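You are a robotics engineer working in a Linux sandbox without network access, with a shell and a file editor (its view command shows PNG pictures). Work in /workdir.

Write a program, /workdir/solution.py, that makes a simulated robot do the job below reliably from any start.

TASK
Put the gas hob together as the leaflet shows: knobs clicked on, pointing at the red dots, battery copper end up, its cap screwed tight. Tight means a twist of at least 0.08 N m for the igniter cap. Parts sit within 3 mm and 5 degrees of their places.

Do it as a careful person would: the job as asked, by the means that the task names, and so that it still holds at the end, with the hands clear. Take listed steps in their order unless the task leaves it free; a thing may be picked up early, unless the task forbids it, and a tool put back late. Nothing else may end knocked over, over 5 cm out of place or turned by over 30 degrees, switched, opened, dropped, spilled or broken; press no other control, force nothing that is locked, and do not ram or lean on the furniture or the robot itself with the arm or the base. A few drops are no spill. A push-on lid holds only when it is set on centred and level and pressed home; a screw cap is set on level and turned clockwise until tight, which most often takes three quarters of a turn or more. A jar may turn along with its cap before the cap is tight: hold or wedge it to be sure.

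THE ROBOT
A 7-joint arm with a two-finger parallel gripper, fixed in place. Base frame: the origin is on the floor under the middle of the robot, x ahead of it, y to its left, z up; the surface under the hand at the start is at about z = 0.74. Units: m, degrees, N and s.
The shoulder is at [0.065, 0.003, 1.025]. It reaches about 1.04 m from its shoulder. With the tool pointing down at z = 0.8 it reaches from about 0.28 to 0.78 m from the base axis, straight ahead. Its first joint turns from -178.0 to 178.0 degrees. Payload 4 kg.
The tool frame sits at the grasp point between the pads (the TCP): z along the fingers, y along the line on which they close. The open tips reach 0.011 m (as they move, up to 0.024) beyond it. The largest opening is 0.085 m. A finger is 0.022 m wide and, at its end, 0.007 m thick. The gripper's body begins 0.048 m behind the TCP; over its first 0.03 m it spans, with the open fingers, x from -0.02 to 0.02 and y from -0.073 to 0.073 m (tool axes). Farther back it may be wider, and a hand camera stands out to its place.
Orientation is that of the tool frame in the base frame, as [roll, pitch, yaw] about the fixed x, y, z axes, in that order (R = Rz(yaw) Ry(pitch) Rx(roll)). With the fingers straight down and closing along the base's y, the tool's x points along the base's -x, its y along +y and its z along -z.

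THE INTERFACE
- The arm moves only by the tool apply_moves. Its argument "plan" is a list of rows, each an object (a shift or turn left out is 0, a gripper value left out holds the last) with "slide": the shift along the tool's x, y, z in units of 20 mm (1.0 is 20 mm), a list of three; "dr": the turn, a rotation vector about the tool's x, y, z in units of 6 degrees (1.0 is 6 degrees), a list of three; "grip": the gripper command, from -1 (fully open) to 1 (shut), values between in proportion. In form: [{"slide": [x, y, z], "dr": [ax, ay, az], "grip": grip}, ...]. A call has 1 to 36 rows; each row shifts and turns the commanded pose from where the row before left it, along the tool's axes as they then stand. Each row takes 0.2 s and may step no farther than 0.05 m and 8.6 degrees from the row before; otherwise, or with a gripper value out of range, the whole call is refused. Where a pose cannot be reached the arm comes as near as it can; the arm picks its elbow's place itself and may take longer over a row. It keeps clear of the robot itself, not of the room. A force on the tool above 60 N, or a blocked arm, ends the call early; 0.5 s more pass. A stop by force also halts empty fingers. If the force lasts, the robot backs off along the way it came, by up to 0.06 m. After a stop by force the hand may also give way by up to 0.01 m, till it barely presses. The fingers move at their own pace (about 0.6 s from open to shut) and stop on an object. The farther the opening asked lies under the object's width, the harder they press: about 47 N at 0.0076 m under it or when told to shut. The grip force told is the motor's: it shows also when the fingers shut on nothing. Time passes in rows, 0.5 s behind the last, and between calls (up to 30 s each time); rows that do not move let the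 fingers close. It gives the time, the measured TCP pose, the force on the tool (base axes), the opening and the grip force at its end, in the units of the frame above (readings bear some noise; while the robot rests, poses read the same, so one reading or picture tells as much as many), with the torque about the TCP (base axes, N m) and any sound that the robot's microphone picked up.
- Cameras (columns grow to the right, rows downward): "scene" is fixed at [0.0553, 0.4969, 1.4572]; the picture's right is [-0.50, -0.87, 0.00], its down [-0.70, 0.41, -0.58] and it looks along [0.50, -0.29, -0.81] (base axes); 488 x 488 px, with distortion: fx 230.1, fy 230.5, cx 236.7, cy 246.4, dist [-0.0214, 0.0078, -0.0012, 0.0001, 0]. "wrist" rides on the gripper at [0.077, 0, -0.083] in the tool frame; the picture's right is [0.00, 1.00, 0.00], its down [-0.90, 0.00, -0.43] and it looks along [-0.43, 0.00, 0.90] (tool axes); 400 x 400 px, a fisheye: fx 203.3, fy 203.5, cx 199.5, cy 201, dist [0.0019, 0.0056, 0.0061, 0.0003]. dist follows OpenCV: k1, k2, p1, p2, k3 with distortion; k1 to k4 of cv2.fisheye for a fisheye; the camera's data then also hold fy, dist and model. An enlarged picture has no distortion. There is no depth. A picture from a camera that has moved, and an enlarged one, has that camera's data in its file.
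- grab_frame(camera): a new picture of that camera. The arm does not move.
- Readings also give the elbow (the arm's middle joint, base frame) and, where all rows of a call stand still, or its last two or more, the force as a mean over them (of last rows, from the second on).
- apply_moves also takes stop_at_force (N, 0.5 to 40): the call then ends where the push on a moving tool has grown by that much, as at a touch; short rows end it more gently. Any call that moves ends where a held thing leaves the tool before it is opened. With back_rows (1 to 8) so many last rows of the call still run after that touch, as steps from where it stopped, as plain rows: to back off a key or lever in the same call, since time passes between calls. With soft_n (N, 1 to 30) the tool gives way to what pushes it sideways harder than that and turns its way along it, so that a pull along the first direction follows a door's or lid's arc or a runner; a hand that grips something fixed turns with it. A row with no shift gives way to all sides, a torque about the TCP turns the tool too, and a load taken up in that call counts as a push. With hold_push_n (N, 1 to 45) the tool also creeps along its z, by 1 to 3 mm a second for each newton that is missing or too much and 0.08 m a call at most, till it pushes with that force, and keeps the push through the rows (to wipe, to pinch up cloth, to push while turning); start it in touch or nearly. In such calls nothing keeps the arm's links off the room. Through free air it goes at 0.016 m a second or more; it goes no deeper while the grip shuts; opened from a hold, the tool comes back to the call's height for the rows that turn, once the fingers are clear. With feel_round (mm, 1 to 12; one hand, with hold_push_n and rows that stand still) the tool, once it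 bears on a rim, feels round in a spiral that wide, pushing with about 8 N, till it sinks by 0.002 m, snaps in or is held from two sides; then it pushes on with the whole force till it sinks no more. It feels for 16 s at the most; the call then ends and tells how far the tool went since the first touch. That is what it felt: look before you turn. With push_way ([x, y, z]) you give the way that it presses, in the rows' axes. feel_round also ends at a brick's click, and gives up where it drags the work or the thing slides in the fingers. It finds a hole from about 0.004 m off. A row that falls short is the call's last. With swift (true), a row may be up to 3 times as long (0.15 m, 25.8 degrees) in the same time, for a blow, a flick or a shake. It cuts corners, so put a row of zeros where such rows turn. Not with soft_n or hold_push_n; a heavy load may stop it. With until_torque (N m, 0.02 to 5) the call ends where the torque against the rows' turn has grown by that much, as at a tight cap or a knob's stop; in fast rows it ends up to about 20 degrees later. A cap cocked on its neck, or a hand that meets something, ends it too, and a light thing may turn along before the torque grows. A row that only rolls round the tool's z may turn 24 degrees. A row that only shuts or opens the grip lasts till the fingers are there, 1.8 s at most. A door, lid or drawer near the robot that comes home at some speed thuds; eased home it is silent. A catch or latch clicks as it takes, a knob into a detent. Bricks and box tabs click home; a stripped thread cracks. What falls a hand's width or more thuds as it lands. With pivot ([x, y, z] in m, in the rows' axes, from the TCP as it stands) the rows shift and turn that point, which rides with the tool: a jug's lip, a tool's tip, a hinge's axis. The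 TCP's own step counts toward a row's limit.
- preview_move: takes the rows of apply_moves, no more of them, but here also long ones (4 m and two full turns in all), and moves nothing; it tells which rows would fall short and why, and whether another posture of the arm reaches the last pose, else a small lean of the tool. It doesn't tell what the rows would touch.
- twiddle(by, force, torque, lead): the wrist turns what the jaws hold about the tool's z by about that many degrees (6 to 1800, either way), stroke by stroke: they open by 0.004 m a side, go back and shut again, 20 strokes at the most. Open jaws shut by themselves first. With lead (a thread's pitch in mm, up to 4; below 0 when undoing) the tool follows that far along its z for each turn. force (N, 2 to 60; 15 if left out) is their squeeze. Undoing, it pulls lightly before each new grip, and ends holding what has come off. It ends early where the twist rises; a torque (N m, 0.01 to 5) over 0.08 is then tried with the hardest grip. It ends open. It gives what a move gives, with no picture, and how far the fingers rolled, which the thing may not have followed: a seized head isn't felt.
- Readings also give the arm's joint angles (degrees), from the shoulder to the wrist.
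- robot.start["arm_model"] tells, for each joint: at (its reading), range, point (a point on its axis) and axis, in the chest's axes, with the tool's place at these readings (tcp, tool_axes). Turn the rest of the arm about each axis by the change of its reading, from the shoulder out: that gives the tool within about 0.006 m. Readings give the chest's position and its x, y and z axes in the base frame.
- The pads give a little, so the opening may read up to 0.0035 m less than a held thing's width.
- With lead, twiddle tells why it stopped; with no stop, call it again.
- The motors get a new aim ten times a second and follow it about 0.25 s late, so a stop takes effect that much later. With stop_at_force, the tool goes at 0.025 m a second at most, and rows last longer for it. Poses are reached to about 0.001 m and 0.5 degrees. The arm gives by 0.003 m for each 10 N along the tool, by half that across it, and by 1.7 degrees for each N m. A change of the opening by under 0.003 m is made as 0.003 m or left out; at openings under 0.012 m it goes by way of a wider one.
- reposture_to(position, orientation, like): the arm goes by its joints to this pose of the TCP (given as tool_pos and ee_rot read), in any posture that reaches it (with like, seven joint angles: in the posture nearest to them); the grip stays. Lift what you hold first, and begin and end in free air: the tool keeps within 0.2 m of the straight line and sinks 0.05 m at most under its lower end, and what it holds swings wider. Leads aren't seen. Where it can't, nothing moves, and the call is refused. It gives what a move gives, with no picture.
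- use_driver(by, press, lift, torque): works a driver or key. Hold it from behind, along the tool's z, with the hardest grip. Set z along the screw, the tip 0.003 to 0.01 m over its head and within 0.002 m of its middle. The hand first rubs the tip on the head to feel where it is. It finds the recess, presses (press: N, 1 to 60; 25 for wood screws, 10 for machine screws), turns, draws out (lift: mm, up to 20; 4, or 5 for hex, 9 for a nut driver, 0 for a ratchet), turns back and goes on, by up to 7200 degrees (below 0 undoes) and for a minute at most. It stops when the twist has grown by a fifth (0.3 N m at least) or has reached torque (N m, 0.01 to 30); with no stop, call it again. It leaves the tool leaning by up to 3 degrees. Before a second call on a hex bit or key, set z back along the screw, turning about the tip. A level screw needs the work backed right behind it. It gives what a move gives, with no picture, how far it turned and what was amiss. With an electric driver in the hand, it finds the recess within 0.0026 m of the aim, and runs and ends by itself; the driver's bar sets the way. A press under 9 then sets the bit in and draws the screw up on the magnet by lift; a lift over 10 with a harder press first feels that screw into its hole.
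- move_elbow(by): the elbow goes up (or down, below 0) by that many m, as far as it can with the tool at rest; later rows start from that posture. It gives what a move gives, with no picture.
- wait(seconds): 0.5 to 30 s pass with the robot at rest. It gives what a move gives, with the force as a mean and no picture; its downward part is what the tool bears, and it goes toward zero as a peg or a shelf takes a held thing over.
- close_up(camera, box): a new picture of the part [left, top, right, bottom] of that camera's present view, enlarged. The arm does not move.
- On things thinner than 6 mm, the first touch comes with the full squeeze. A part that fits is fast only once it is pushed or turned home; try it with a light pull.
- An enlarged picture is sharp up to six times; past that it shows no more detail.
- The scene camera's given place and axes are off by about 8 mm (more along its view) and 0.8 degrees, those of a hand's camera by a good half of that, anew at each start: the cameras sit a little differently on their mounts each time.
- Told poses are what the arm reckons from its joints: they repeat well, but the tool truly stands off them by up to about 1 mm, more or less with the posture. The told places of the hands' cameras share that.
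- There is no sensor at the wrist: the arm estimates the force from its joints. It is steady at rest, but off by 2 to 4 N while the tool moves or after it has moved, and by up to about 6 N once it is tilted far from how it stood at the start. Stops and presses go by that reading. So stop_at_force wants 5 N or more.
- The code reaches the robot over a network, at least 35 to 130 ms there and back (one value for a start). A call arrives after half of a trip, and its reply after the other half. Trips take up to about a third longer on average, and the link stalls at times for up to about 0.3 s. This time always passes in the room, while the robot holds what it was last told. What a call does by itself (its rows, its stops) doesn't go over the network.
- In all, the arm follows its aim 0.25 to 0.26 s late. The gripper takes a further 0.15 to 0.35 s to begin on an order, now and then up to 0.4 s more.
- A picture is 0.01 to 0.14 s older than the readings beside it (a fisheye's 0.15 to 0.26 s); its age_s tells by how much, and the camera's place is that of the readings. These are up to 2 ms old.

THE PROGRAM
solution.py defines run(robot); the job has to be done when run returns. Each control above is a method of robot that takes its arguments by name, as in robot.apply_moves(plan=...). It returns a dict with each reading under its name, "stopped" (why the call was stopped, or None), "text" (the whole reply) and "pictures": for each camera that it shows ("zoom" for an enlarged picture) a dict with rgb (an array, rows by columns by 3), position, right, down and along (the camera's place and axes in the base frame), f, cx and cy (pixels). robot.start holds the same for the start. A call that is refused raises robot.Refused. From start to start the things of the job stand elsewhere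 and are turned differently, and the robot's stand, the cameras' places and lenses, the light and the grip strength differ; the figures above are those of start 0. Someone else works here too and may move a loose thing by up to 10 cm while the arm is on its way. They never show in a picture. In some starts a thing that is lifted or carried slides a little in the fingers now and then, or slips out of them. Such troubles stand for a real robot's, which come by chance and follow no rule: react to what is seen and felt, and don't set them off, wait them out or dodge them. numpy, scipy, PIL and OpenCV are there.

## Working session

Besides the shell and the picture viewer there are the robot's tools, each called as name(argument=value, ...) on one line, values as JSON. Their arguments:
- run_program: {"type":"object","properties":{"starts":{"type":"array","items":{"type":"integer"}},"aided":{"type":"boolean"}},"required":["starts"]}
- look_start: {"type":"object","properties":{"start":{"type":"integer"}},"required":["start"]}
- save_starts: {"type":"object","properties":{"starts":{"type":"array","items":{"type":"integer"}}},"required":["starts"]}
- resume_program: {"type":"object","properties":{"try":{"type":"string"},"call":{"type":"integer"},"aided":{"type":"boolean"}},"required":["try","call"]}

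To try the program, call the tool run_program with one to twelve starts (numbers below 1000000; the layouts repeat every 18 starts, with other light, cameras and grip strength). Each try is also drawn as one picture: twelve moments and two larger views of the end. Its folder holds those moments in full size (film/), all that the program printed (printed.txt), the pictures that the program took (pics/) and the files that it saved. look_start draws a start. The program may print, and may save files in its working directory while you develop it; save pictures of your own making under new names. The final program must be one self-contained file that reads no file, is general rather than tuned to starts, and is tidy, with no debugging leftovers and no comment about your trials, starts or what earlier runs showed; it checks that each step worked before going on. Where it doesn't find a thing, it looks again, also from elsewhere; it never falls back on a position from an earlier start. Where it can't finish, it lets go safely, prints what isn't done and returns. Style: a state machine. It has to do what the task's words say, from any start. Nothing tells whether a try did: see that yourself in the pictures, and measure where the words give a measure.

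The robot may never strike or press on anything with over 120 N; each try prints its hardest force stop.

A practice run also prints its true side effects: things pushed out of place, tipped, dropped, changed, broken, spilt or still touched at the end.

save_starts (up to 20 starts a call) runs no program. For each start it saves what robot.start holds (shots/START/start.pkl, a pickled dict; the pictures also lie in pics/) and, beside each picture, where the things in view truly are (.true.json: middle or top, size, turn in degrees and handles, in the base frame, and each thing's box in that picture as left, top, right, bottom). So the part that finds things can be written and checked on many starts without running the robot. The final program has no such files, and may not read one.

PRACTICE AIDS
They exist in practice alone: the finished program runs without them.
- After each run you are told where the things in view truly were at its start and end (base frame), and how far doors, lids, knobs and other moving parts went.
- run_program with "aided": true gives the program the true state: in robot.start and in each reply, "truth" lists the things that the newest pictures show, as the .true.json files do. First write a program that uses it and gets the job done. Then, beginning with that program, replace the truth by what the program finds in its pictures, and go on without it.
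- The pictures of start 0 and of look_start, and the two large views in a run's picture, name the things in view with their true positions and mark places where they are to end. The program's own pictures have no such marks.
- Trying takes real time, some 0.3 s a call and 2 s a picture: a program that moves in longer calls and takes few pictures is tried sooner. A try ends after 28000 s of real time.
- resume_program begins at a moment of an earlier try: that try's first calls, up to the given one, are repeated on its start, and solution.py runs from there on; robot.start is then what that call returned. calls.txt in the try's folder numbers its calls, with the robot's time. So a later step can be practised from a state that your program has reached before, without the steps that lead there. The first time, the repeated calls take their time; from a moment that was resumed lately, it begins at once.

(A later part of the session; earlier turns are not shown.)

```bash
cd /workdir; cat src/a_head.py src/b_shapes.py src/c_arm.py
```

```text
"""Puts the gas hob together in the leaflet's order: crowns, caps, battery, igniter cap, knobs,
grates, trivet.

Every thing is modelled as a few prisms. The one model serves to find the thing in a picture, to
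measure it on the table, in the fingers and in its place, and to keep the hand clear of it.
Lengths are in metres (the shapes in millimetres), angles in degrees, poses are 4 x 4 matrices.
"""
from collections import Counter, namedtuple
from dataclasses import dataclass
from enum import Enum, auto
from functools import lru_cache
from itertools import product

import cv2
import numpy as np
from scipy import ndimage
from scipy.spatial.transform import Rotation

MM = 0.001
TABLE_Z = 0.740
PLATE_Z = 0.810


# ---------------------------------------------------------------- poses

def about(axis, degrees):
    """The rotation matrix for a turn about "x", "y" or "z"."""
    c, s = np.cos(np.radians(degrees)), np.sin(np.radians(degrees))
    return np.array({"x": [[1, 0, 0], [0, c, -s], [0, s, c]],
                     "y": [[c, 0, s], [0, 1, 0], [-s, 0, c]],
                     "z": [[c, -s, 0], [s, c, 0], [0, 0, 1]]}[axis])


def pose(position=(0, 0, 0), rotation=np.eye(3)):
    matrix = np.eye(4)
    matrix[:3, :3], matrix[:3, 3] = rotation, position
    return matrix


def upright(x, y, z, yaw=0.0):
    return pose((x, y, z), about("z", yaw))


def inverse(frame):
    return pose(-frame[:3, 3] @ frame[:3, :3], frame[:3, :3].T)


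def transform(frame, points):
    return np.asarray(points) @ frame[:3, :3].T + frame[:3, 3]


def nudged(frame, change):
    """The pose shifted by change[:3] and turned by the vector change[3:] (radians), base axes."""
    turn = Rotation.from_rotvec(change[3:]).as_matrix()
    return pose(frame[:3, 3] + change[:3], turn @ frame[:3, :3])


def raised(frame, height):
    return pose((0, 0, height)) @ frame


def at_height(frame, z):
    return raised(frame, z - frame[2, 3])


def yaw_of(frame):
    return np.degrees(np.arctan2(frame[1, 0], frame[0, 0]))


def tilt_of(frame):
    return np.degrees(np.arccos(np.clip(frame[2, 2], -1, 1)))


def wrap(degrees, period=360):
    return (degrees + period / 2) % period - period / 2


def apart(a, b):
    """The level distance between two poses."""
    return np.linalg.norm(a[:2, 3] - b[:2, 3])


def turn_between(a, b):
    """The rotation vector (degrees, in a's axes) that turns pose a into pose b."""
    return Rotation.from_matrix(a[:3, :3].T @ b[:3, :3]).as_rotvec(degrees=True)


def between(a, b, share):
    turn = Rotation.from_rotvec(turn_between(a, b) * share, degrees=True).as_matrix()
    return pose(a[:3, 3] + (b[:3, 3] - a[:3, 3]) * share, a[:3, :3] @ turn)


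# ---------------------------------------------------------------- shapes

RING = np.array([about("z", angle)[0] for angle in range(0, 360, 20)])


def disc(radius, z0, z1, x=0, y=0, bore=None):
    """An upright cylinder, or a ring if it has a bore (millimetres)."""
    return (x, y, (z0 + z1) / 2, 0, 0, (z1 - z0) / 2, radius, radius - bore if bore else 1e6, 0)


def circle(radius, z, x=0, y=0):
    return disc(radius, z, z, x, y)


def block(x0, x1, y0, y1, z0, z1, yaw=0):
    """A box (millimetres), turned by yaw about the body's z."""
    x, y, _ = about("z", yaw) @ [(x0 + x1) / 2, (y0 + y1) / 2, 0]
    return (x, y, (z0 + z1) / 2, abs(x1 - x0) / 2, abs(y1 - y0) / 2, (z1 - z0) / 2, 0, 1e6, yaw)


class Body:
    """A rigid shape made of discs and blocks, with points along its level edges."""

    def __init__(self, prisms, marks=None, spacing=2.0, plain=False, sides=None):
        """The marks, where given, are the prisms whose edges show in pictures. Of a plain body only
        the outline shows. The sides are those of a disc so tall that they show as lines.
        """
        table = np.array(prisms, float)
        self.middle, self.half = table[:, 0:3] * MM, table[:, 3:6] * MM
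        self.radius, self.wall = table[:, 6] * MM, table[:, 7] * MM
        self.cos, self.sin = np.cos(np.radians(table[:, 8])), np.sin(np.radians(table[:, 8]))
        outlines = [self._outline(prism, spacing) for prism in marks or prisms]
        outlines += [self._sides(sides, spacing)] if sides else []
        self.edges, self.tangents = (np.concatenate(part) for part in zip(*outlines))
        self.plain = plain
        self.height = (self.middle[:, 2] + self.half[:, 2]).max()
        self.span = (np.hypot(*self.middle[:, :2].T) + np.hypot(*self.half[:, :2].T)
                     + self.radius).max()

    @staticmethod
    def _outline(prism, spacing):
        x, y, z, half_x, half_y, half_z, radius, wall, yaw = prism
        points, tangents = [], []
        for r in [r for r in (radius, radius - wall) if r > 0]:
            count = max(16, int(2 * np.pi * r / spacing))
            for angle in np.arange(count) * 2 * np.pi / count:
                points.append((r * np.cos(angle), r * np.sin(angle), 0))
                tangents.append((-np.sin(angle), np.cos(angle), 0))
        if not radius:
            corners = np.array([(1, 1, 0), (-1, 1, 0), (-1, -1, 0), (1, -1, 0)]) * (half_x, half_y, 0)
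            for a, b in zip(corners, np.roll(corners, 1, axis=0)):
                length = np.linalg.norm(b - a)
                count = max(2, int(length / spacing))
                points += [a + (b - a) * (i + 0.5) / count for i in range(count)]
                tangents += [(b - a) / length] * count
        levels = sorted({z - half_z, z + half_z})
        points = [transform(upright(x, y, level, yaw), points) for level in levels]
        tangents = np.array(tangents) @ about("z", yaw).T
        return np.concatenate(points) * MM, np.tile(tangents, (len(levels), 1))

    @staticmethod
    def _sides(prism, spacing):
        z, half_z, radius = prism[2], prism[5], prism[6]
        levels = np.arange(z - half_z + spacing, z + half_z, spacing)
        points = np.array([point + (0, 0, level) for point in radius * RING for level in levels])
        return points * MM, np.tile((0, 0, 1.0), (len(points), 1))

    def distance(self, points):
        """How far the points (in the body's frame) lie outside of it; below zero inside."""
        offset = points[..., None, :] - self.middle
        dx = np.abs(offset[..., 0] * self.cos + offset[..., 1] * self.sin) - self.half[:, 0]
        dy = np.abs(offset[..., 1] * self.cos - offset[..., 0] * self.sin) - self.half[:, 1]
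        side = (np.hypot(np.maximum(dx, 0), np.maximum(dy, 0))
                + np.minimum(np.maximum(dx, dy), 0) - self.radius)
        side = np.maximum(side, -side - self.wall)
        up = np.abs(offset[..., 2]) - self.half[:, 2]
        return (np.hypot(np.maximum(side, 0), np.maximum(up, 0))
                + np.minimum(np.maximum(side, up), 0)).min(axis=-1)


Placed = namedtuple("Placed", "body pose")


def distance_to(things, points):
    """The distance of each point (base frame) to the nearest of the things."""
    nearest = np.full(points.shape[:-1], 1.0)
    for thing in things:
        local = transform(inverse(thing.pose), points)
        near = np.linalg.norm(local, axis=-1) < thing.body.span + thing.body.height + 0.04
        nearest[near] = np.minimum(nearest[near], thing.body.distance(local[near]))
    return nearest


# The hob's frame: the middle of its top plate, x to the back, y away from the knobs.
BURNERS = (("large", -73, 145), ("medium", 73, 145), ("medium", 73, -55), ("small", -73, -55))
CROWN_RADIUS = {"large": 30, "medium": 26, "small": 21}
SPINDLES = tuple((x, -205) for x in (61, 0, -61, -122))
TUBE = (122, -205)
GRATE_MIDDLES = ((0, 145), (0, -55))
FEET = tuple(product((-141, 141), (-91, 91)))


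def hob_body():
    prisms, marks = [block(-160, 160, -250, 250, -70, 0), disc(10.4, 0, 12, *TUBE, bore=7.6)], []
    for size, x, y in BURNERS:
        r = CROWN_RADIUS[size]
        pin = (r + 7) / np.sqrt(2)
        prisms += [disc(r + 2, 0, 10, x, y, bore=r - 7.3), disc(2.5, 0, 19, x + pin, y - pin)]
        marks += [circle(r + 22, 0.3, x, y), circle(r + 2, 10, x, y)]
    for x, y in SPINDLES:
        prisms.append(disc(3, 0, 13, x, y))
        marks += [circle(12.1, 1, x, y), circle(2.85, 0.2, x, y - 26.1)]
    cups = [disc(7.5, 0, 5, x + dx, y + dy, bore=4.7) for (x, y), (dx, dy) in product(GRATE_MIDDLES, FEET)]
    return Body(prisms + cups, [*marks, *cups, disc(10.4, 0, 12, *TUBE)], 2.5)


def grate_body():
    bars = [block(-144, 144, y - 3, y + 3, 32, 42) for y in (-91, 91)]
    bars += [block(x - 3, x + 3, -88, 88, 32, 42) for x in (-141, 0, 141)]
    for side in (-1, 1):
        bars += [block(x - 3, x + 3, side * 23, side * 88, 32, 42) for x in (-73, 73)]
        bars += [block(side * a, side * b, -3, 3, 32, 42) for a, b in ((3, 50), (96, 138))]
    return Body(bars + [disc(3.5, 0, 32, x, y) for x, y in FEET], spacing=5.0, plain=True)


def trivet_body():
    plate = [disc(50, 7, 12, bore=43.9), disc(28, 7, 12, bore=16.8)]
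    plate += [block(28, 44, -2.5, 2.5, 7, 12, yaw) for yaw in range(0, 360, 60)]
    return Body([*plate, disc(22, 0, 7, bore=16.8)], plate, 2.5)


def crown_body(r):
    bore = r - 11.65
    return Body([disc(r, 12, 19, bore=r - 6.6), disc(r, 8, 12, bore=bore), disc(r - 8, 0, 8, bore=bore)],
                [disc(r, 8.3, 19), circle(r - 5.6, 19), circle(r - 6.6, 18), disc(bore, 0.4, 12)])


def cap_body(r):
    return Body([disc(r, 6, 12.7), disc(r - 1.6, 6, 14), disc(r - 9, 0, 6)],
                [disc(r, 7.3, 12.7), circle(r - 1.6, 14)], 1.5)


def battery_body():
    return Body([disc(7, 0.3, 35.8), disc(7, 35.8, 48.4), circle(2.8, 50.2)],
                spacing=1.0, sides=disc(7, 1, 48))


def igniter_cap_body():
    return Body([disc(15, 0.5, 29.3), disc(8.1, 30, 33)], spacing=1.5, sides=disc(15, 1, 29))


def knob_body():
    return Body([disc(17, 0.2, 6.6), block(-15.7, 15.7, -6, 6, 7, 22.7), block(3, 15, -1.3, 1.3, 23, 23)],
                spacing=1.0)


def tip_reach(opening):
    """How far the fingertips reach beyond the TCP: they swing on 57 mm links."""
    return np.sqrt(0.05715 ** 2 - (opening / 2 - 0.0064) ** 2) - 0.0333


@lru_cache(maxsize=None)
def hand_body(opening_mm):
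    """The gripper with its cameras and the wrist, in the tool frame."""
    gap, tip = opening_mm / 2, tip_reach(opening_mm * MM) / MM
    prisms = [block(-37, 37, -50, 50, -140, -78), block(-58, -37, -20, 20, -120, -80),
              block(30, 90, -47, 47, -170, -135), disc(46, -350, -140)]
    for side in (-1, 1):
        for half_x, inner, outer, back, front in (
                (11, gap, gap + 7, tip - 12, tip), (11, gap, gap + 11, tip - 24, tip - 12),
                (11, gap, gap + 16, tip - 38, tip - 24), (14, gap, gap + 26, tip - 46, tip - 38),
                (19, 0.7 * gap, gap + 29, -48, tip - 44), (20, 0.3 * gap, 55 + 0.43 * gap, -78, -48)):
            prisms.append(block(-half_x, half_x, side * inner, side * outer, back, front))
    return Body(prisms + [block(60, 100, -16, 16, -107, -75)], spacing=6.0)


HOB = hob_body()


# ---------------------------------------------------------------- the arm

SHOULDER = np.array([0.06, 0.0, 1.025])
UPPER_ARM, FOREARM, WRIST_TO_TCP = 0.4208, 0.3143, 0.3095
WIDE_OPEN = 0.085


def attitude(heading, lean=0.0):
    """Fingers down, the camera toward the heading; a lean swings the fingertips that way too."""
    return about("z", heading) @ np.diag([1.0, -1.0, -1.0]) @ about("y", lean)


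def bearing_of(point):
    return np.degrees(np.arctan2(point[1] - SHOULDER[1], point[0] - SHOULDER[0]))


def joints_for(tool):
    """The joint angles for a tool pose with the elbow up, or None if it is out of reach."""
    wrist = tool[:3, 3] - WRIST_TO_TCP * tool[:3, 2] - SHOULDER
    bend = (wrist @ wrist - UPPER_ARM ** 2 - FOREARM ** 2) / (2 * UPPER_ARM * FOREARM)
    if abs(bend) > 1:
        return None
    elbow = np.arccos(bend)
    shoulder = (np.arctan2(np.hypot(*wrist[:2]), wrist[2])
                - np.arctan2(FOREARM * np.sin(elbow), UPPER_ARM + FOREARM * bend))
    swing, shoulder, elbow = np.degrees([np.arctan2(wrist[1], wrist[0]), shoulder, elbow])
    hand = (about("z", swing) @ about("y", shoulder + elbow)).T @ tool[:3, :3] @ about("z", 180)
    twist, nod, roll = np.degrees([np.arctan2(hand[1, 2], hand[0, 2]), np.arccos(hand[2, 2]),
                                   np.arctan2(hand[2, 1], -hand[2, 0])])
    return np.array([swing, shoulder, 0.0, elbow, -twist, nod, -roll])


def within_reach(tool):
    """Whether the arm takes this pose with room to spare in every joint."""
    angles = joints_for(tool)
    return (angles is not None and angles[1] > -5 and 22 < angles[3] < 141
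            and abs(angles[4]) < 120 and 12 < angles[5] < 113 and abs(angles[6]) < 150)


def straight(start, end, step=0.035):
    """The poses of a straight move, one for each row."""
    count = max(np.linalg.norm(end[:3, 3] - start[:3, 3]) / step,
                np.linalg.norm(turn_between(start, end)) / 8, 1)
    count = int(np.ceil(count))
    return [between(start, end, (row + 1) / count) for row in range(count)]


def round_the_shoulder(start, end):
    """The poses of a swing round the shoulder. It draws in early and reaches out late."""
    def polar(tool):
        bearing = bearing_of(tool[:3, 3])
        heading = np.degrees(np.arctan2(tool[0, 1], -tool[1, 1]))
        lean = np.degrees(np.arctan2(tool[2, 0], -tool[2, 2]))
        return np.array([bearing, wrap(heading - bearing), tool[2, 3], lean,
                         np.linalg.norm(tool[:2, 3] - SHOULDER[:2])])

    a, b = polar(start), polar(end)
    poses = []
    for share in np.linspace(0, 1, 201)[1:-1]:
        outward = share ** 4 if b[4] > a[4] else 1 - (1 - share) ** 4
        bearing, heading, z, lean, radius = a + (b - a) * [share, share, share, outward, outward]
        x, y, _ = SHOULDER + about("z", bearing) @ [radius, 0, 0]
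        poses.append(pose((x, y, z), attitude(bearing + heading, lean)))
    kept = [start]
    for tool, following in zip(poses, poses[1:] + [end]):
        if len(straight(kept[-1], following)) > 1:
            kept.append(tool)
    return kept[1:] + [end]


class Arm:
    """The robot's controls in terms of poses, with its newest readings.

    Rows count from the commanded pose, which isn't told; "aim" keeps track of it.
    """

    def __init__(self, robot):
        self.robot = robot
        self.asked_opening = WIDE_OPEN
        self.heard = ""
        self._note(robot.start)

    def _note(self, reply, aim=None):
        turn = Rotation.from_euler("xyz", reply["ee_rot"], degrees=True)
        self.pose = pose(reply["tool_pos"], turn.as_matrix())
        self.opening = reply["gripper_width"]
        self.joints = np.array(reply["joint angles"])
        self.stopped = reply["stopped"] or ""
        self.heard += f" {reply.get('heard', '')}"
        self.aim = between(aim, self.pose, 0.3) if aim is not None and self.is_at(aim, 3 * MM) else self.pose

    def is_at(self, tool, tolerance):
        return (np.linalg.norm((tool - self.pose)[:3, 3]) < tolerance
                and np.linalg.norm(turn_between(tool, self.pose)) < tolerance / MM)

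    def follow(self, waypoints, step=0.035, rest=2, **options):
        """Goes straight from pose to pose. Tells whether it got through without a stop."""
        path = [self.aim]
        for waypoint in waypoints:
            path += straight(path[-1], waypoint, step)
        path += [path[-1]] * rest
        rows = [{"slide": ((b - a)[:3, 3] @ a[:3, :3] / 0.02).tolist(),
                 "dr": (turn_between(a, b) / 6).tolist(),
                 "grip": 1 - 2 * self.asked_opening / WIDE_OPEN} for a, b in zip(path, path[1:])]
        for first in range(0, len(rows), 36):
            end = path[min(first + 36, len(rows))]
            self._note(self.robot.apply_moves(plan=rows[first:first + 36], **options), end)
            if self.stopped or not self.is_at(end, 10 * MM):
                return False
        return True

    def travel(self, goal, height=PLATE_Z + 0.1):
        """Rises to the height, swings over and comes down on the goal."""
        start, end = (at_height(tool, max(tool[2, 3], height)) for tool in (self.aim, goal))
        return self.follow([start, *round_the_shoulder(start, end), goal])

    def rise(self, height):
        return self.follow([raised(self.aim, height)], step=0.015)

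    def lower(self, goal):
        """Lines up over the goal and comes down gently. Tells whether it got there untouched."""
        return self.follow([at_height(goal, self.aim[2, 3]), goal], 4 * MM, 0, stop_at_force=6)

    def press(self, force, **options):
        """Pushes straight down."""
        self.follow([], rest=12, hold_push_n=force, push_way=(-self.aim[2, :3]).tolist(), **options)

    def set_opening(self, opening):
        self.asked_opening = float(np.clip(opening, 0, WIDE_OPEN))
        self.follow([], rest=3)

    def twiddle(self, **options):
        self._note(self.robot.twiddle(**options))
        self.asked_opening = self.opening

    def reposture(self, tool):
        """Goes to the pose by the joints, with the elbow up."""
        angles = Rotation.from_matrix(tool[:3, :3]).as_euler("xyz", degrees=True)
        self._note(self.robot.reposture_to(position=tool[:3, 3].tolist(), orientation=angles.tolist(),
                                           like=joints_for(tool).tolist()), tool)
```

```bash
cd /workdir; cat src/d_vision.py src/e_parts.py
```

```text
# ---------------------------------------------------------------- seeing

FAINTEST_EDGE = 0.02
Fit = namedtuple("Fit", "pose support shown mount_change")


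def edge_field(rgb):
    """For each pixel the squared colour slope as a complex number, so that its sign drops out.

    Changes of tint count more than changes of brightness, which shadows also make.
    """
    smooth, level = cv2.GaussianBlur(rgb, (0, 0), 1), cv2.GaussianBlur(rgb, (0, 0), 5) + 20
    slope = (cv2.Sobel(smooth, -1, 1, 0) + 1j * cv2.Sobel(smooth, -1, 0, 1)) / (8 * level)
    grey = slope.mean(axis=2)
    return grey ** 2 + 9 * ((slope - grey[..., None]) ** 2).mean(axis=2)


def sample(image, pixels):
    """The image's values at a 2-d array of pixels, each given as column + 1j * row."""
    if np.iscomplexobj(image):
        return sample(image.real, pixels) + 1j * sample(image.imag, pixels)
    return cv2.remap(np.ascontiguousarray(image, np.float32), pixels.real.astype(np.float32),
                     pixels.imag.astype(np.float32), cv2.INTER_CUBIC, None, cv2.BORDER_REPLICATE)


class View:
    """An enlarged picture of the hand's camera, and where camera and hand were."""

    def __init__(self, picture, camera, hand):
        self.rgb = np.asarray(picture["rgb"], np.float32)
        self.focal, self.centre = picture["f"], complex(picture["cx"], picture["cy"])
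        self.camera, self.hand = camera, hand
        self.field = edge_field(self.rgb)

    def project(self, points, mount_change=np.eye(4)):
        local = transform(inverse(self.camera @ mount_change), points)
        depth = np.maximum(local[..., 2], MM)
        return self.centre + self.focal * (local[..., 0] + 1j * local[..., 1]) / depth

    def contains(self, pixels):
        rows, columns = self.field.shape
        return (abs(pixels.real - columns / 2) < columns / 2 - 4) & (abs(pixels.imag - rows / 2) < rows / 2 - 4)

    def pixel_size(self, point):
        return max(transform(inverse(self.camera), point)[2], 0.05) / self.focal

    def sees(self, points, things, margin):
        """Whether the way from each point to the camera stays clear of the things."""
        toward = self.camera[:3, 3] - points
        lengths = np.linalg.norm(toward, axis=1, keepdims=True)
        shares = np.minimum(np.r_[0.8, 1.6, 2.5:30:2, 30:130:4] * MM, lengths - 0.03) / lengths
        return distance_to(things, points[:, None] + toward[:, None] * shares[..., None]).min(axis=1) > margin

    def edges_of(self, thing, others=()):
        """The numbers of the thing's edge points that show, and their share of all that could."""
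        body = thing.body
        sight = body.edges - transform(inverse(thing.pose), self.camera[:3, 3])
        sight /= np.linalg.norm(sight, axis=1, keepdims=True)
        slant, outward = (array[:, :2] @ (1, 1j) for array in (sight, body.edges))
        grazed = (abs(slant) > 0.3) & (abs(np.cos(np.angle(slant * outward.conj()))) < np.sin(np.pi / len(RING)))
        sharp = np.flatnonzero((body.tangents[:, 2] == 0) | grazed)
        points = transform(thing.pose, body.edges)
        framed = sharp[self.contains(self.project(points[sharp]))]
        chosen = framed[::len(framed) // 500 + 1]
        if body.plain:
            chosen = chosen[body.distance(body.edges[chosen] + 2 * MM * sight[chosen]) > -0.1 * MM]
        facing = chosen[self.sees(points[chosen], [thing], -0.15 * MM)]
        shown = facing[self.sees(points[facing], [self.hand, *others], 0.7 * MM)]
        return shown, len(framed) / len(sharp) * len(shown) / max(len(facing), 1)

    def outline(self, thing, chosen, mount_change=np.eye(4)):
        """The pixels of the chosen edge points, and the edges' unit normals there."""
        points, tangents = thing.body.edges[chosen], thing.body.tangents[chosen]
        pixels = self.project(transform(thing.pose, points), mount_change)
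        along = self.project(transform(thing.pose, points + tangents * 0.1 * MM), mount_change) - pixels
        return pixels, 1j * along / np.maximum(abs(along), 1e-9)

    def nearest_edges(self, pixels, normals, reach):
        """How far along each normal (pixels) a like-directed edge lies; nan where none does."""
        offsets = np.linspace(-reach, reach, 2 * int(2 * reach) + 1)
        field = sample(self.field, pixels[:, None] + normals[:, None] * offsets)
        strength = np.sqrt(np.maximum((field * normals[:, None].conj() ** 2).real, 0))
        left, middle, right = strength[:, :-2], strength[:, 1:-1], strength[:, 2:]
        peaks = (middle >= left) & (middle > right) & (middle > FAINTEST_EDGE)
        best = np.argmax(peaks * np.sqrt(middle) * (1 - 0.6 * abs(offsets[1:-1]) / reach), axis=1)
        left, middle, right, found = (a[np.arange(len(best)), best] for a in (left, middle, right, peaks))
        between_samples = (right - left) / np.maximum(4 * middle - 2 * left - 2 * right, 1e-9)
        return np.where(found, offsets[best + 1] + between_samples * (offsets[1] - offsets[0]), np.nan)

    def colours_at(self, points):
        pixels = self.project(points)
        return sample(self.rgb, pixels.reshape(len(pixels), -1)).reshape(*pixels.shape, 3)


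def freedom(shift=0.0, lift=0.0, tilt=0.0, yaw=0.0):
    """How far a pose may be off, as six spreads (given in millimetres and degrees)."""
    return np.r_[np.array([shift, shift, lift]) * MM, np.radians([tilt, tilt, yaw])]


def align(views, thing, spread, others=(), reach=3 * MM, mount_spread=np.zeros(6), axes=np.eye(3)):
    """Moves a thing's model (and, if it is free, the camera's mount) onto the pictures' edges.

    The spread counts along the axes. The support is the share of the shown edge points that have
    an edge at their place in the end.
    """
    spreads = np.r_[spread, mount_spread]
    free = np.eye(12)[spreads > 0]
    state = np.zeros(len(free))
    chosen, shown = zip(*(view.edges_of(thing, others) for view in views))
    pairs = [(view, points) for view, points in zip(views, chosen) if len(points) > 10]
    if not pairs:
        return Fit(thing.pose, 0.0, 0.0, np.eye(4))
    sizes = [view.pixel_size(transform(thing.pose, thing.body.edges[points]).mean(axis=0))
             for view, points in pairs]
    noise = np.concatenate([np.full(len(points), max(0.25 * MM / size, 0.5))
                            for (_, points), size in zip(pairs, sizes)])

    def poses(state):
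        change = state @ free * spreads
        return nudged(thing.pose, np.r_[axes @ change[:3], axes @ change[3:6]]), nudged(np.eye(4), change[6:])

    def outlines(state):
        moved, mount_change = poses(state)
        return [view.outline(Placed(thing.body, moved), points, mount_change) for view, points in pairs]

    def gaps(outlines, reach):
        return np.concatenate([view.nearest_edges(*outline, max(reach / size, 2.0)) for (view, _),
                               outline, size in zip(pairs, outlines, sizes)]) / noise

    for reach in np.geomspace(reach, 0.7 * MM, 6):
        now = outlines(state)
        wanted = gaps(now, reach)
        found = np.isfinite(wanted)
        pixels, normals = np.concatenate(now, axis=1)
        moves = [np.concatenate(outlines(state + step), axis=1)[0] - pixels for step in 0.01 * np.eye(len(free))]
        slopes = ((np.array(moves) * normals.conj()).real / (0.01 * noise)).T[found]
        step = np.zeros(len(free))
        for softness in (reach / (0.7 * MM) * 2.0 ** -np.arange(3)).clip(min=1.0).repeat(2):
            weights = 20 * len(pairs) / len(noise) / (1 + ((wanted[found] - slopes @ step) / softness) ** 2)
            step = np.linalg.solve(slopes.T * weights @ slopes + np.eye(len(free)),
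                                   slopes.T * weights @ wanted[found] - state)
        state += step
    moved, mount_change = poses(state)
    return Fit(moved, np.mean(abs(gaps(outlines(state), 0.7 * MM)) < 2), max(shown), mount_change)


def candidates(view, body, face, period, window, half_width, least_score):
    """Upright poses round the window's pose at which the edges of the body's face stand out.

    The face is the height of a level face; its edges repeat after the period (0: it is round).
    """
    top = window[:3, 3] + (0, 0, face)
    pitch = max(view.pixel_size(top), body.span / 70, half_width / (150 if period else 280), 0.5 * MM)
    steps = np.arange(-half_width, half_width, pitch)
    grid = top + np.stack([*np.meshgrid(steps, steps), np.zeros((len(steps),) * 2)], axis=-1)
    pixels = view.project(grid)
    framed = view.contains(pixels).astype(np.float32)
    fineness = pitch / view.pixel_size(top)
    field = edge_field(sample(cv2.GaussianBlur(view.rgb, (0, 0), 0.4 * fineness), pixels).clip(0))
    field *= framed / (abs(field) + 4 * FAINTEST_EDGE ** 2)

    on_face = abs(body.edges[:, 2] - face) < 1.8 * MM
    points, tangents = (array[on_face, :2] @ (1, 1j) for array in (body.edges, body.tangents))
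    radius = int(abs(points).max() / pitch) + 2
    yaws = np.arange(0, period, np.degrees(2 / radius)) if period else [0.0]
    best, best_yaw = np.zeros(framed.shape), np.zeros(framed.shape)
    for yaw in yaws:
        turn = np.exp(1j * np.radians(yaw))
        cells = tuple(np.rint(part + radius).astype(int) for part in
                      ((points * turn / pitch).imag, (points * turn / pitch).real))
        stencil = np.zeros((2 * radius + 1,) * 2, np.complex64)
        np.add.at(stencil, cells, -(tangents * turn) ** 2)
        real, imaginary, seen = (cv2.filter2D(a, -1, b, borderType=cv2.BORDER_CONSTANT) for a, b in (
            (field.real, stencil.real), (field.imag, stencil.imag), (framed, abs(stencil))))
        score = (real + imaginary) / np.maximum(seen, 0.7 * abs(stencil).sum())
        best_yaw[score > best] = yaw
        best = np.maximum(best, score)
    peaks = np.argwhere((best == ndimage.maximum_filter(best, 5)) & (best > least_score))
    peaks = sorted(map(tuple, peaks), key=lambda cell: -best[cell])
    return [upright(*grid[cell][:2], window[2, 3], best_yaw[cell]) for cell in peaks[:40]]


class Eye:
    """The hand's camera."""

    def __init__(self, robot, arm):
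        self.robot, self.arm = robot, arm
        self.lens = robot.start["pictures"]["wrist"]
        axes = np.column_stack([self.lens[axis] for axis in ("right", "down", "along")])
        self.mount = inverse(arm.pose) @ pose(self.lens["position"], Rotation.from_matrix(axes).as_matrix())

    def look(self, *spots):
        """An enlarged picture that takes in the spots, each a point and a level radius round it."""
        camera = self.arm.pose @ self.mount
        local = transform(inverse(camera), np.concatenate([point + radius * RING for point, radius in spots]))
        aside = np.maximum(np.hypot(*local[:, :2].T), 1e-9)
        pixels = (self.lens["f"] * local[:, :2] * (np.arctan2(aside, local[:, 2]) / aside)[:, None]
                  + (self.lens["cx"], self.lens["cy"]))
        size = len(self.lens["rgb"])
        low, high = pixels.min(axis=0).clip(0, size), pixels.max(axis=0).clip(0, size)
        half = max((high - low).max() / 2, size / 12)
        middle = ((low + high) / 2).clip(half, size - half)
        reply = self.robot.close_up(camera="wrist", box=[int(v) for v in (*middle - half, *middle + half)])
        hand = Placed(hand_body(round(self.arm.opening / MM)), self.arm.pose)
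        return View(reply["pictures"]["zoom"], camera, hand)


# ---------------------------------------------------------------- the parts

@dataclass(frozen=True)
class Paint:
    """The colour of a ring (millimetres) on top of a part, in terms that the light leaves alone.

    Warmth is red against blue, redness is red against green.
    """
    radius: float
    z: float
    warmth: tuple = (-1, 1)
    redness: tuple = (-1, 1)

    def shows(self, view, where):
        red, green, blue = view.colours_at(transform(where, (self.radius * RING + (0, 0, self.z)) * MM)).T
        return all(np.mean((low < value) & (value < high)) > 0.7 for value, (low, high) in (
            ((red - blue) / (red + blue + 20), self.warmth), ((red - green) / (red + green + 20), self.redness)))


@dataclass(frozen=True)
class Pinch:
    """A way to take a part, in its own frame (millimetres). The fingers close across the yaw.

    A leaning pad stands on one corner; where it meets the part, its end has risen by "rise".
    """
    width: float
    tip_z: float
    rise: float
    spare: float = 16      # how much wider than the part the fingers open
    yaw: float = 0
    back: float = 0        # how far behind the part's middle they close
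    leans: tuple = (0, 10, -10, 20, -20, 30, -30, 35, 40, 45, 50)
    cost: float = 0        # how much less it is liked than the part's best pinch

    def grasp(self, lean):
        """The tool's pose in the part's frame."""
        axes, side = attitude(0, lean), -1 if lean < 0 else 1
        behind = side * min(11, self.rise / np.tan(np.radians(max(abs(lean), 1))))
        corner = np.array([-self.back - behind, 0, self.tip_z]) * MM
        tcp = corner - axes @ (-side * 11 * MM, 0, tip_reach(self.width * MM))
        return upright(0, 0, 0, self.yaw) @ pose(tcp, axes)


@dataclass(frozen=True, eq=False)
class Kind:
    name: str
    body: Body
    face: float            # the height of the face by which it is found (millimetres)
    period: int            # the turn after which it is the same again; 0 if it is round
    least_support: float
    paint: Paint
    pinches: tuple

    def turns(self, frame):
        """The poses that are as good as this one."""
        return [frame @ upright(0, 0, 0, yaw) for yaw in range(0, 360, self.period or 15)]

    def freedom(self, shift, lift=0.0, tilt=0.0, yaw=0.0):
        return freedom(shift, lift, tilt, yaw if self.period else 0.0)


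GREY = (-0.2, 0.2)
CROWNS = {size: Kind(f"{size} crown", crown_body(r), 19, 0, 0.68, Paint(r - 3, 19, (0.15, 1)),
                     (Pinch(2 * r, 10.5, 2.4),)) for size, r in CROWN_RADIUS.items()}
CAPS = {size: Kind(f"{size} cap", cap_body(r + 1), 13.3, 0, 0.58, Paint(r - 4, 14, GREY),
                   (Pinch(2 * r + 2, 6.5, 2),)) for size, r in CROWN_RADIUS.items()}
BATTERY = Kind("battery", battery_body(), 49.3, 0, 0.72, Paint(5, 48.4, (0.35, 1), (0.15, 0.4)),
               (Pinch(14, 39, 2, spare=20),))
IGNITER_CAP = Kind("igniter cap", igniter_cap_body(), 31.2, 0, 0.65, Paint(4, 33, redness=(0.35, 1)),
                   (Pinch(30, 9, 6), Pinch(30, 19, 3, cost=4)))
KNOB = Kind("knob", knob_body(), 6.6, 360, 0.55, Paint(5, 23, GREY),
            tuple(Pinch(width, tip_z, rise, yaw=yaw, cost=cost + more)
                  for width, yaw, cost in ((12, 0, 0), (12, 180, 0), (31.4, 90, 3), (31.4, 270, 3))
                  for tip_z, rise, more in ((9, 4, 0), (14, 2, 5))))
GRATE = Kind("grate", grate_body(), 42, 180, 0.62, Paint(0.5, 42, GREY),
             (*(Pinch(30, 26, 3, spare=20, yaw=yaw, leans=(0,)) for yaw in (45, 135)),
              *(Pinch(6, 26, 4, spare=24, yaw=yaw, back=20, leans=(10, 20, 30, 40)) for yaw in (0, 90))))
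TRIVET = Kind("trivet", trivet_body(), 12, 60, 0.6, Paint(22, 12, GREY), (Pinch(56, 4.5, 3, spare=7),))


@dataclass(eq=False)
class Part:
    kind: Kind
    pose: np.ndarray
    quality: float = 1.0

    @property
    def body(self):
        return self.kind.body

    def overlaps(self, other):
        return apart(self.pose, other.pose) < 0.8 * sum(min(part.body.span, 0.1) for part in (self, other))


class Fastening(Enum):
    """How a part is made fast. The value is the most that the hand may lean for it."""
    NONE, CLICK, SCREW = 40, 20, 0


@dataclass(frozen=True)
class Step:
    """One part's place in the hob's frame. Heights count from there (millimetres)."""
    kind: Kind
    x: float
    y: float
    z: float
    entry: float           # the height at which the part first meets its seat
    yaw: float = 0
    fastening: Fastening = Fastening.NONE
    rest: float = 0        # the height at which it rests until it is fastened

    def seat(self, hob):
        return hob @ upright(self.x * MM, self.y * MM, self.z * MM, self.yaw)


STEPS = (*(Step(CROWNS[size], x, y, 2, entry=8) for size, x, y in BURNERS),
         *(Step(CAPS[size], x, y, 14.7, entry=6) for size, x, y in BURNERS),
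         Step(BATTERY, *TUBE, -25, entry=37),
         Step(IGNITER_CAP, *TUBE, 1, entry=24, fastening=Fastening.SCREW, rest=3),
         *(Step(KNOB, x, y, 2.0, entry=10, yaw=-90, fastening=Fastening.CLICK, rest=1.1) for x, y in SPINDLES),
         *(Step(GRATE, x, y, 0, entry=5) for x, y in GRATE_MIDDLES),
         Step(TRIVET, *BURNERS[-1][1:], 34.3, entry=7, yaw=30))


def along_the_pointer(view, knob):
    """The knob's pose turned to where its white pointer shows, or None if none does."""
    shifts = np.array([(x, y, 0) for x, y in product(range(-2, 3), repeat=2)]) * MM
    turned = [knob @ upright(0, 0, 0, yaw) for yaw in range(0, 360, 6)]
    stripes = np.array([[(x, y, 23) for x in (5, 7, 9, 11, 13)] for y in (-3.8, 0, 3.8)]) * MM
    points = shifts[:, None, None, None] + [transform(frame, stripes) for frame in turned]
    left, pointer, right = np.moveaxis(view.colours_at(points)[..., 2], 2, 0)
    contrast = ((pointer - np.maximum(left, right)) / (pointer + 20)).mean(axis=-1)
    shift, turn = np.unravel_index(contrast.argmax(), contrast.shape)
    return pose(shifts[shift]) @ turned[turn] if contrast.max() > 0.45 else None


def recognise(view, kind, window, half_width, others):
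    """The upright parts of a kind that show round the window's pose, on its level."""
    guesses = candidates(view, kind.body, kind.face * MM, kind.period % 360, window, half_width, 0.25)
    guesses = [guess for guess in guesses if kind.paint.shows(view, guess)][:12]
    if kind is KNOB:
        guesses = [along_the_pointer(view, guess) for guess in guesses]
    fits = [align([view], Part(kind, guess), kind.freedom(3, yaw=4), others)
            for guess in guesses if guess is not None]
    return [Part(kind, fit.pose, fit.support * min(fit.shown / 0.9, 1)) for fit in fits
            if fit.shown > 0.6 and fit.support > kind.least_support]
```

```bash
cd /workdir; cat src/f_plan.py src/g_scene.py src/h_job.py
```

```text
# ---------------------------------------------------------------- planning

ROBOT = Placed(Body([disc(75, 740, 1500, 60, 0), block(-200, 165, -200, 200, 0, 900)], spacing=20.0), np.eye(4))
LEAFLET = Body([block(205, 400, -255, 255, -70, 210)], spacing=20.0)
TABLE = Body([block(-280, 540, -720, 720, -100, -70)], spacing=100.0)


@dataclass
class Move:
    """How a part gets from its start pose to its end pose."""
    cost: float
    pinch: Pinch
    grasp: np.ndarray      # the tool's pose in the part's frame
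    start: np.ndarray
    end: np.ndarray
    way: list              # the tool's poses while it carries the part


def clearance(mover, things):
    """The least distance between a thing and the others."""
    points = transform(mover.pose, mover.body.edges)
    least = distance_to(things, points).min()
    theirs = np.concatenate([transform(thing.pose, thing.body.edges) for thing in things])
    theirs = theirs[((theirs > points.min(axis=0)) & (theirs < points.max(axis=0))).all(axis=1)]
    return distance_to([mover], theirs).min(initial=least)


def hand_clearance(tool, opening_mm, things):
    """The room that the hand has at this pose and on its way down to it."""
    hand = hand_body(round(opening_mm))
    return min(clearance(Placed(hand, raised(tool, height)), things) for height in (0, 0.02))


def best_pose(frames, grasp, openings, things, height):
    """Of a part's equally good poses, the one that is easiest for the hand, as (cost, pose)."""
    def twist(frame):
        return (joints_for(frame @ grasp)[6] / 80) ** 2

    best = (np.inf, None)
    frames = [frame for frame in frames
              if within_reach(frame @ grasp) and within_reach(at_height(frame, height) @ grasp)]
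    for frame in sorted(frames, key=twist):
        if twist(frame) >= best[0]:
            break
        room = min(10, *(hand_clearance(frame @ grasp, opening, things) / MM for opening in openings))
        cost = twist(frame) + 12 / (max(room, 0) + 2) - 1
        if room > 0.8 and cost < best[0]:
            best = (cost, frame)
    return best


def free_way(body, grasp, start, end, keep_out):
    """The tool's poses for carrying a body in a swing, or else in two straight legs; or None."""
    corner = pose((end[0, 3], *start[1:3, 3]), start[:3, :3])
    start, corner, end = (frame @ grasp for frame in (start, corner, end))
    for way in (round_the_shoulder(start, end), straight(start, corner) + straight(corner, end)):
        if all(within_reach(tool) and clearance(Placed(hand_body(60), tool), keep_out) > 0
               and clearance(Placed(body, tool @ inverse(grasp)), keep_out) > 5 * MM for tool in way):
            return [start, *way]
    return None


def plan_move(part, ends, things, keep_out, height, most_lean=90):
    """The easiest move of a part to one of the end poses, carried at the height; or None."""
    best, least = None, np.inf
    ways = [(pinch.cost + abs(lean) / 5, pinch, lean)
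            for pinch in part.kind.pinches for lean in pinch.leans if abs(lean) <= most_lean]
    for cost, pinch, lean in sorted(ways, key=lambda way: way[0]):
        if cost >= least:
            break
        grasp, opening = pinch.grasp(lean), pinch.width + pinch.spare
        taking, start = best_pose(part.kind.turns(part.pose), grasp, [opening], [part, *things, *keep_out], height)
        if cost + taking >= least:
            continue
        setting, end = best_pose(ends, grasp, [pinch.width, opening], [*things, *keep_out], height)
        cost += taking + setting
        way = cost < least and free_way(part.body, grasp, at_height(start, height), at_height(end, height), keep_out)
        if way:
            best, least = Move(cost, pinch, grasp, start, end, way), cost
    return best


# ---------------------------------------------------------------- what is known of the room

class Scene:
    """The hob, the parts fitted to it so far, and the loose parts as they were last seen."""

    def __init__(self, hob):
        self.hob = hob
        self.fitted, self.loose = [], []
        self.table = Placed(TABLE, hob)
        self.keep_out = [ROBOT, Placed(LEAFLET, hob)]

    @property
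    def steps_left(self):
        return STEPS[len(self.fitted):]

    def things(self, but=None):
        return [Placed(HOB, self.hob), *self.fitted, *(part for part in self.loose if part is not but)]

    def on_table(self, x, y):
        """The point of the table at these millimetres of the hob's frame."""
        return transform(self.hob, (x * MM, y * MM, TABLE_Z - PLATE_Z))

    def carrying_height(self):
        """The height of a carried part's foot: just over all that stands on the hob."""
        tops = [part.pose[2, 3] + part.body.height for part in self.fitted + self.loose]
        return max([PLATE_Z + HOB.height, *tops]) + 15 * MM

    def notice(self, view, middle, half_width, on_hob_too=False):
        """Brings the loose parts up to date with what the view shows round the middle."""
        def gone(part):
            fit = align([view], part, part.kind.freedom(2, yaw=3), self.things(but=part))
            return fit.shown > 0.75 and fit.support < part.kind.least_support - 0.1

        parts = [part for part in self.loose if not gone(part)]
        grounds = [(self.table, TABLE_Z), (Placed(HOB, self.hob), PLATE_Z)][:1 + on_hob_too]
        for kind, (ground, z) in product(dict.fromkeys(step.kind for step in self.steps_left), grounds):
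            found = recognise(view, kind, upright(*middle[:2], z), half_width, [Placed(HOB, self.hob)])
            parts += [part for part in found if distance_to([ground], part.pose[None, :3, 3]) < MM]
        self.loose = []
        for part in sorted(parts, key=lambda part: -part.quality):
            if not any(part.overlaps(other) for other in self.loose + self.fitted if other.kind is not GRATE
                       or other in self.loose):
                self.loose.append(part)

    def plan_fitting(self, part, step):
        ends = part.kind.turns(raised(step.seat(self.hob), step.rest * MM))
        return plan_move(part, ends, [self.table, *self.things(but=part)], self.keep_out,
                         self.carrying_height(), step.fastening.value)

    def plan_setting_down(self, part):
        """A move to a free spot of the table, as near as may be to where the arm reaches best."""
        def awkwardness(point):
            return abs(np.linalg.norm(point[:2] - SHOULDER[:2]) - 0.55)

        things = self.things(but=part)
        grid = product(range(-210, 100, 60), (-1, 1), range(330, 640, 60))
        spots = [self.on_table(x, side * y) for x, side, y in grid]
        spots = [spot for spot in spots if awkwardness(spot) < max(0.1, awkwardness(part.pose[:3, 3]) - 0.05)
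                 and spot[1] * part.pose[1, 3] > -0.05 and np.linalg.norm(spot - part.pose[:3, 3]) > 0.03
                 and all(thing.body.distance(transform(inverse(thing.pose), spot)) > part.body.span + 0.04
                         for thing in things)]
        for spot in sorted(spots, key=awkwardness):
            ends = [upright(*spot, yaw) for yaw in range(0, 360, 15)]
            move = plan_move(part, ends, [self.table, *things], self.keep_out, self.carrying_height())
            if move:
                return move
        return None


# ---------------------------------------------------------------- the job

class State(Enum):
    """Each state but the last is carried out by the Assembly's method of the same name."""
    FIND_HOB, CALIBRATE, SURVEY, CHOOSE, PLAN, APPROACH, GRIP, CARRY = (auto() for _ in range(8))
    AIM, SEAT, CLICK, SCREW, LET_GO, CHECK, RECOVER, FINISH, DONE = (auto() for _ in range(9))


# How often a state may come up for one step before the job is given up.
PATIENCE = {State.FIND_HOB: 3, State.SURVEY: 4, State.CHOOSE: 24, State.GRIP: 10, State.RECOVER: 10}
SURVEY_TILES = [(x, side * y) for side in (1, -1)
                for x, y in ((-240, 120), (-150, 370), (-150, 600), (130, 600), (170, 390))]


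def viewpoint(point, z=1.08, aside=0.0):
    """A tool pose from which the camera looks down on the point; "aside" turns the view round it."""
    radius, bearing = np.linalg.norm(point[:2] - SHOULDER[:2]), bearing_of(point)
    x, y, _ = SHOULDER + about("z", bearing) @ [np.clip(radius - 0.03, 0.33, 0.6), 0, 0]
    return pose((x, y, z), attitude(bearing + aside, np.interp(radius, [0.3, 0.8], [0, 22])))


class Assembly:
    def __init__(self, robot):
        self.robot = robot
        self.arm = Arm(robot)
        self.eye = Eye(robot, self.arm)
        self.scene = None
        self.visits = Counter()
        self.part = self.move = self.goal = None
        self.fitting = self.holding = self.dropped = False

    @property
    def step(self):
        return self.scene.steps_left[0]

    def run(self):
        state = State.FIND_HOB
        while state is not State.DONE:
            self.visits[state] += 1
            if self.visits[state] > PATIENCE.get(state, np.inf):
                state = State.FINISH
            try:
                state = getattr(self, state.name.lower())()
            except self.robot.Refused:
                state = State.DONE if state is State.FINISH else State.RECOVER

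    # ------------------------------------------------------------ looking round

    def look_down_on(self, point, radius, aside=0.0):
        tool = viewpoint(point, aside=aside)
        if not self.arm.travel(tool) or abs(self.arm.joints[2]) > 20:
            self.arm.reposture(tool)
        return self.eye.look((point, radius))

    def look_for_parts(self, point, radius, aside=0.0):
        view = self.look_down_on(point, radius, aside)
        self.scene.notice(view, point, 1.4 * radius, self.dropped)

    def find_hob(self):
        for y in (0, 0.25, -0.25):
            middle = np.array([0.5, y, PLATE_Z])
            self.arm.reposture(viewpoint(middle))
            view = self.eye.look((middle, 0.3))
            for guess in candidates(view, HOB, 0.3 * MM, 360, pose(middle), 0.3, 0.3)[:6]:
                fit = align([view], Placed(HOB, guess), freedom(5, 8, 1, 2), reach=6 * MM)
                if fit.support > 0.6 and fit.shown > 0.6:
                    self.scene = Scene(upright(*fit.pose[:2, 3], PLATE_Z, yaw_of(fit.pose)))
                    return State.CALIBRATE
        return State.FIND_HOB

    def calibrate(self):
        """Measures the hob's place and the camera's mount together, from four sides."""
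        hob, views = self.scene.hob, []
        for y, heading, z in ((0, 0, 0.99), (0.12, -80, 0.92), (0.045, 0, 0.9), (-0.15, 80, 0.92)):
            point = transform(hob, (0, y, 0))
            self.arm.travel(pose((*point[:2], z), attitude(bearing_of(point) + heading, 10)))
            views.append(self.eye.look((point, 0.2 if z > 0.95 else 0.15)))
        fit = align(views, Placed(HOB, hob), freedom(5, yaw=1), reach=10 * MM, mount_spread=freedom(6, 10, 1, 1))
        if fit.support < 0.65:
            return State.FIND_HOB
        self.scene = Scene(fit.pose)
        self.eye.mount = self.eye.mount @ fit.mount_change
        return State.SURVEY

    def survey(self):
        """Looks over the whole table, each time from somewhere else."""
        turn = self.visits[State.SURVEY] - 1
        shift, aside = 60 * np.sin(2 * turn), 50 * np.sin(4 * turn)
        for x, y in SURVEY_TILES + [(0, y) for y in (-130, 130) if self.dropped]:
            self.look_for_parts(self.scene.on_table(x + shift, y + shift), 0.2, aside)
        return State.CHOOSE

    # ------------------------------------------------------------ taking a part

    def choose(self):
        """Takes a fresh look at the part for the next step and at its neighbours."""
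        if not self.scene.steps_left:
            return State.FINISH
        seat = self.step.seat(self.scene.hob)

        def nearest_to(place):
            parts = [part for part in self.scene.loose if part.kind is self.step.kind]
            return min(parts, key=lambda part: apart(part.pose, place) - 0.3 * part.quality, default=None)

        known = nearest_to(seat)
        if known is None:
            return State.SURVEY
        self.look_for_parts(known.pose[:3, 3], 0.13 + 0.6 * known.body.span)
        self.part = nearest_to(known.pose)
        return State.PLAN if self.part and apart(self.part.pose, known.pose) < 0.05 else State.CHOOSE

    def plan(self):
        self.move = self.scene.plan_fitting(self.part, self.step)
        self.fitting = self.move is not None
        self.move = self.move or self.scene.plan_setting_down(self.part)
        return State.APPROACH if self.move else State.CHOOSE

    def approach(self):
        """Brings the open hand over the part and measures the part's place from there."""
        move, kind = self.move, self.part.kind
        self.arm.asked_opening = (move.pinch.width + move.pinch.spare) * MM
        if not self.arm.travel(raised(move.start @ move.grasp, 0.062 - move.pinch.tip_z * MM / 2),
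                               move.way[0][2, 3]):
            return State.RECOVER
        view = self.eye.look((move.start[:3, 3] + (0, 0, kind.body.height / 2), kind.body.span + 0.025))
        fit = align([view], Part(kind, move.start), kind.freedom(3, yaw=4), self.scene.things(but=self.part))
        if fit.support < kind.least_support:
            return State.CHOOSE
        self.part.pose = move.start = fit.pose
        return State.GRIP

    def grip(self):
        tool = self.move.start @ self.move.grasp
        self.arm.lower(tool)
        if not self.arm.is_at(tool, 3 * MM):
            return State.RECOVER
        self.arm.set_opening(0)
        if not self.still_holds():
            return State.RECOVER
        self.scene.loose.remove(self.part)
        self.move.grasp = inverse(self.move.start) @ self.arm.pose
        self.holding, self.arm.heard = True, ""
        self.visits[State.AIM] = self.visits[State.SEAT] = 0
        return State.CARRY

    def still_holds(self):
        return "left the tool" not in self.arm.stopped and abs(self.arm.opening / MM - self.move.pinch.width) < 4

    def carry(self):
        arrived = self.arm.follow(self.move.way[:1], step=0.02, rest=0) and self.arm.follow(self.move.way[1:])
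        return State.AIM if arrived and self.still_holds() else State.RECOVER

    # ------------------------------------------------------------ fitting it

    def measure_held(self, view):
        """The fit of the held part, which may have slid down or swung between the pads."""
        kind, tool, best = self.part.kind, self.arm.pose, None
        held = tool @ inverse(self.move.grasp)
        closing = np.array([tool[0, 1], tool[1, 1], 0])
        axes = about("z", np.degrees(np.arctan2(-closing[0], closing[1])))
        pivot = transform(tool, (0, 0, tip_reach(self.arm.opening) - 4 * MM))
        spread = np.r_[np.array([2, 1, 3]) * MM, np.radians([1.5, 3, 2 * bool(kind.period)])]
        for swing, slide in product((0, 6, -6, 14, -14, 24, -24), (0, 4, 8)):
            guess = pose(pivot) @ nudged(pose(), np.r_[0, 0, -slide * MM, np.radians(swing) * closing]) @ pose(-pivot)
            fit = align([view], Part(kind, guess @ held), spread, axes=axes)
            best = fit if best is None or fit.support > best.support + 0.02 else best
            if best.support > 0.8 and slide == 8:
                break
        return best

    def hob_as_seen(self, view, others):
        """The hob's pose by this one picture, which shares the picture's small errors."""
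        return align([view], Placed(HOB, self.scene.hob), freedom(1.2, 0.7, yaw=0.2), others, 2.5 * MM).pose

    def aim(self):
        """Measures the part in the fingers and its seat in one picture, and lines the two up."""
        move, body = self.move, self.part.body
        held = self.arm.pose @ inverse(move.grasp)
        view = self.eye.look((transform(held, (0, 0, body.height / 2)), body.span + 0.02),
                             (at_height(move.end, max(move.end[2, 3], PLATE_Z))[:3, 3], body.span + 0.035))
        fit = self.measure_held(view)
        if fit.support < self.part.kind.least_support - 0.1 or self.visits[State.AIM] > 8:
            return State.RECOVER
        move.grasp = inverse(fit.pose) @ self.arm.pose
        self.goal = move.end
        if self.fitting:
            hob = self.hob_as_seen(view, [Placed(body, fit.pose), *self.scene.fitted])
            self.goal = hob @ inverse(self.scene.hob) @ move.end
        hover = raised(self.goal, (self.step.entry - self.step.rest + 12) * MM * self.fitting + 0.02 * (not self.fitting))
        lined_up = self.arm.is_at(at_height(hover @ move.grasp, self.arm.pose[2, 3]), 3 * MM)
        if not self.arm.follow([at_height(hover, fit.pose[2, 3]) @ move.grasp, hover @ move.grasp], step=0.015):
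            return State.RECOVER
        return State.SEAT if lined_up else State.AIM

    def height_left(self):
        """How far the held part still is over its resting place (millimetres)."""
        return ((self.arm.pose @ inverse(self.move.grasp))[2, 3] - self.goal[2, 3]) / MM

    def seat(self):
        """Lowers the part until it rests, and feels for the seat if it stops on the rim."""
        self.arm.lower(raised(self.goal, -4 * MM) @ self.move.grasp)
        if not self.still_holds():
            return State.RECOVER
        if not self.fitting:
            return State.LET_GO
        if self.height_left() > 2.5:
            self.arm.press(10, feel_round=3)
        if self.height_left() > 2.5:
            self.arm.rise((self.step.entry - self.step.rest + 12 - self.height_left()) * MM)
            return State.AIM if self.still_holds() else State.RECOVER
        return {Fastening.CLICK: State.CLICK, Fastening.SCREW: State.SCREW}.get(self.step.fastening, State.LET_GO)

    def click(self):
        """Presses the knob home. Where no snap is heard, a light pull tells whether it is fast."""
        for force in (25, 38, 45):
            if "snap" not in self.arm.heard:
                self.arm.press(force)
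        self.arm.press(2)
        if "snap" in self.arm.heard or not self.arm.follow([raised(self.arm.aim, 0.02)], MM, 0, stop_at_force=6):
            return State.LET_GO
        return State.AIM

    def screw(self):
        """Turns the cap until the twist rises, and once more to be sure of it."""
        stops = 0
        for _ in range(7):
            self.arm.twiddle(by=360, force=20, torque=0.15, lead=2)
            stops = stops + 1 if "twist" in self.arm.stopped else 0
            if stops == 2:
                break
        return State.LET_GO

    def let_go(self):
        self.part.pose = self.goal
        self.arm.set_opening((self.move.pinch.width + self.move.pinch.spare) * MM)
        self.holding = False
        self.arm.rise(0.05)
        if self.fitting:
            return State.CHECK
        self.scene.loose.append(self.part)
        return State.CHOOSE

    def check(self):
        """Looks whether the part sits in its place."""
        kind = self.part.kind
        place = raised(self.move.end, -self.step.rest * MM)
        view = self.eye.look((at_height(place, PLATE_Z + 0.02)[:3, 3], kind.body.span + 0.035))
        hob = self.hob_as_seen(view, [Part(kind, place), *self.scene.fitted])
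        seen_place = hob @ inverse(self.scene.hob) @ place
        fit = align([view], Part(kind, seen_place), kind.freedom(1.5, 2, 2, 3), self.scene.things())
        if fit.support < kind.least_support - 0.05:
            self.dropped = True
            return State.RECOVER
        shifts = transform(fit.pose - seen_place, kind.body.edges)
        if np.linalg.norm(shifts, axis=1).max() > 2.8 * MM or np.linalg.norm(turn_between(seen_place, fit.pose)) > 4:
            self.scene.loose.append(Part(kind, fit.pose))
        else:
            self.scene.fitted.append(Part(kind, place))
            self.visits.clear()
        return State.CHOOSE

    # ------------------------------------------------------------ ending

    def put_down(self):
        """Sets down whatever the fingers hold, where they are, and draws the open hand up."""
        if self.holding and self.still_holds():
            self.arm.lower(at_height(self.arm.aim, TABLE_Z + 0.02))
        if self.move:
            self.arm.set_opening((self.move.pinch.width + self.move.pinch.spare) * MM)
        self.holding = False
        self.arm.rise(max(PLATE_Z + 0.1 - self.arm.aim[2, 3], 0))

    def recover(self):
        """After a mishap: frees the hand and looks for the part round the spot."""
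        spot = at_height(self.arm.pose, TABLE_Z)[:3, 3]
        self.dropped |= self.holding
        self.put_down()
        if self.scene is None:
            return State.FIND_HOB
        self.look_for_parts(spot, 0.19)
        return State.CHOOSE

    def finish(self):
        self.put_down()
        self.arm.travel(viewpoint(np.array([0.45, 0, PLATE_Z])))
        left = self.scene.steps_left if self.scene else STEPS
        print("Not done: " + ", ".join(step.kind.name for step in left) if left else "The hob is put together.")
        return State.DONE


def run(robot):
    Assembly(robot).run()
```

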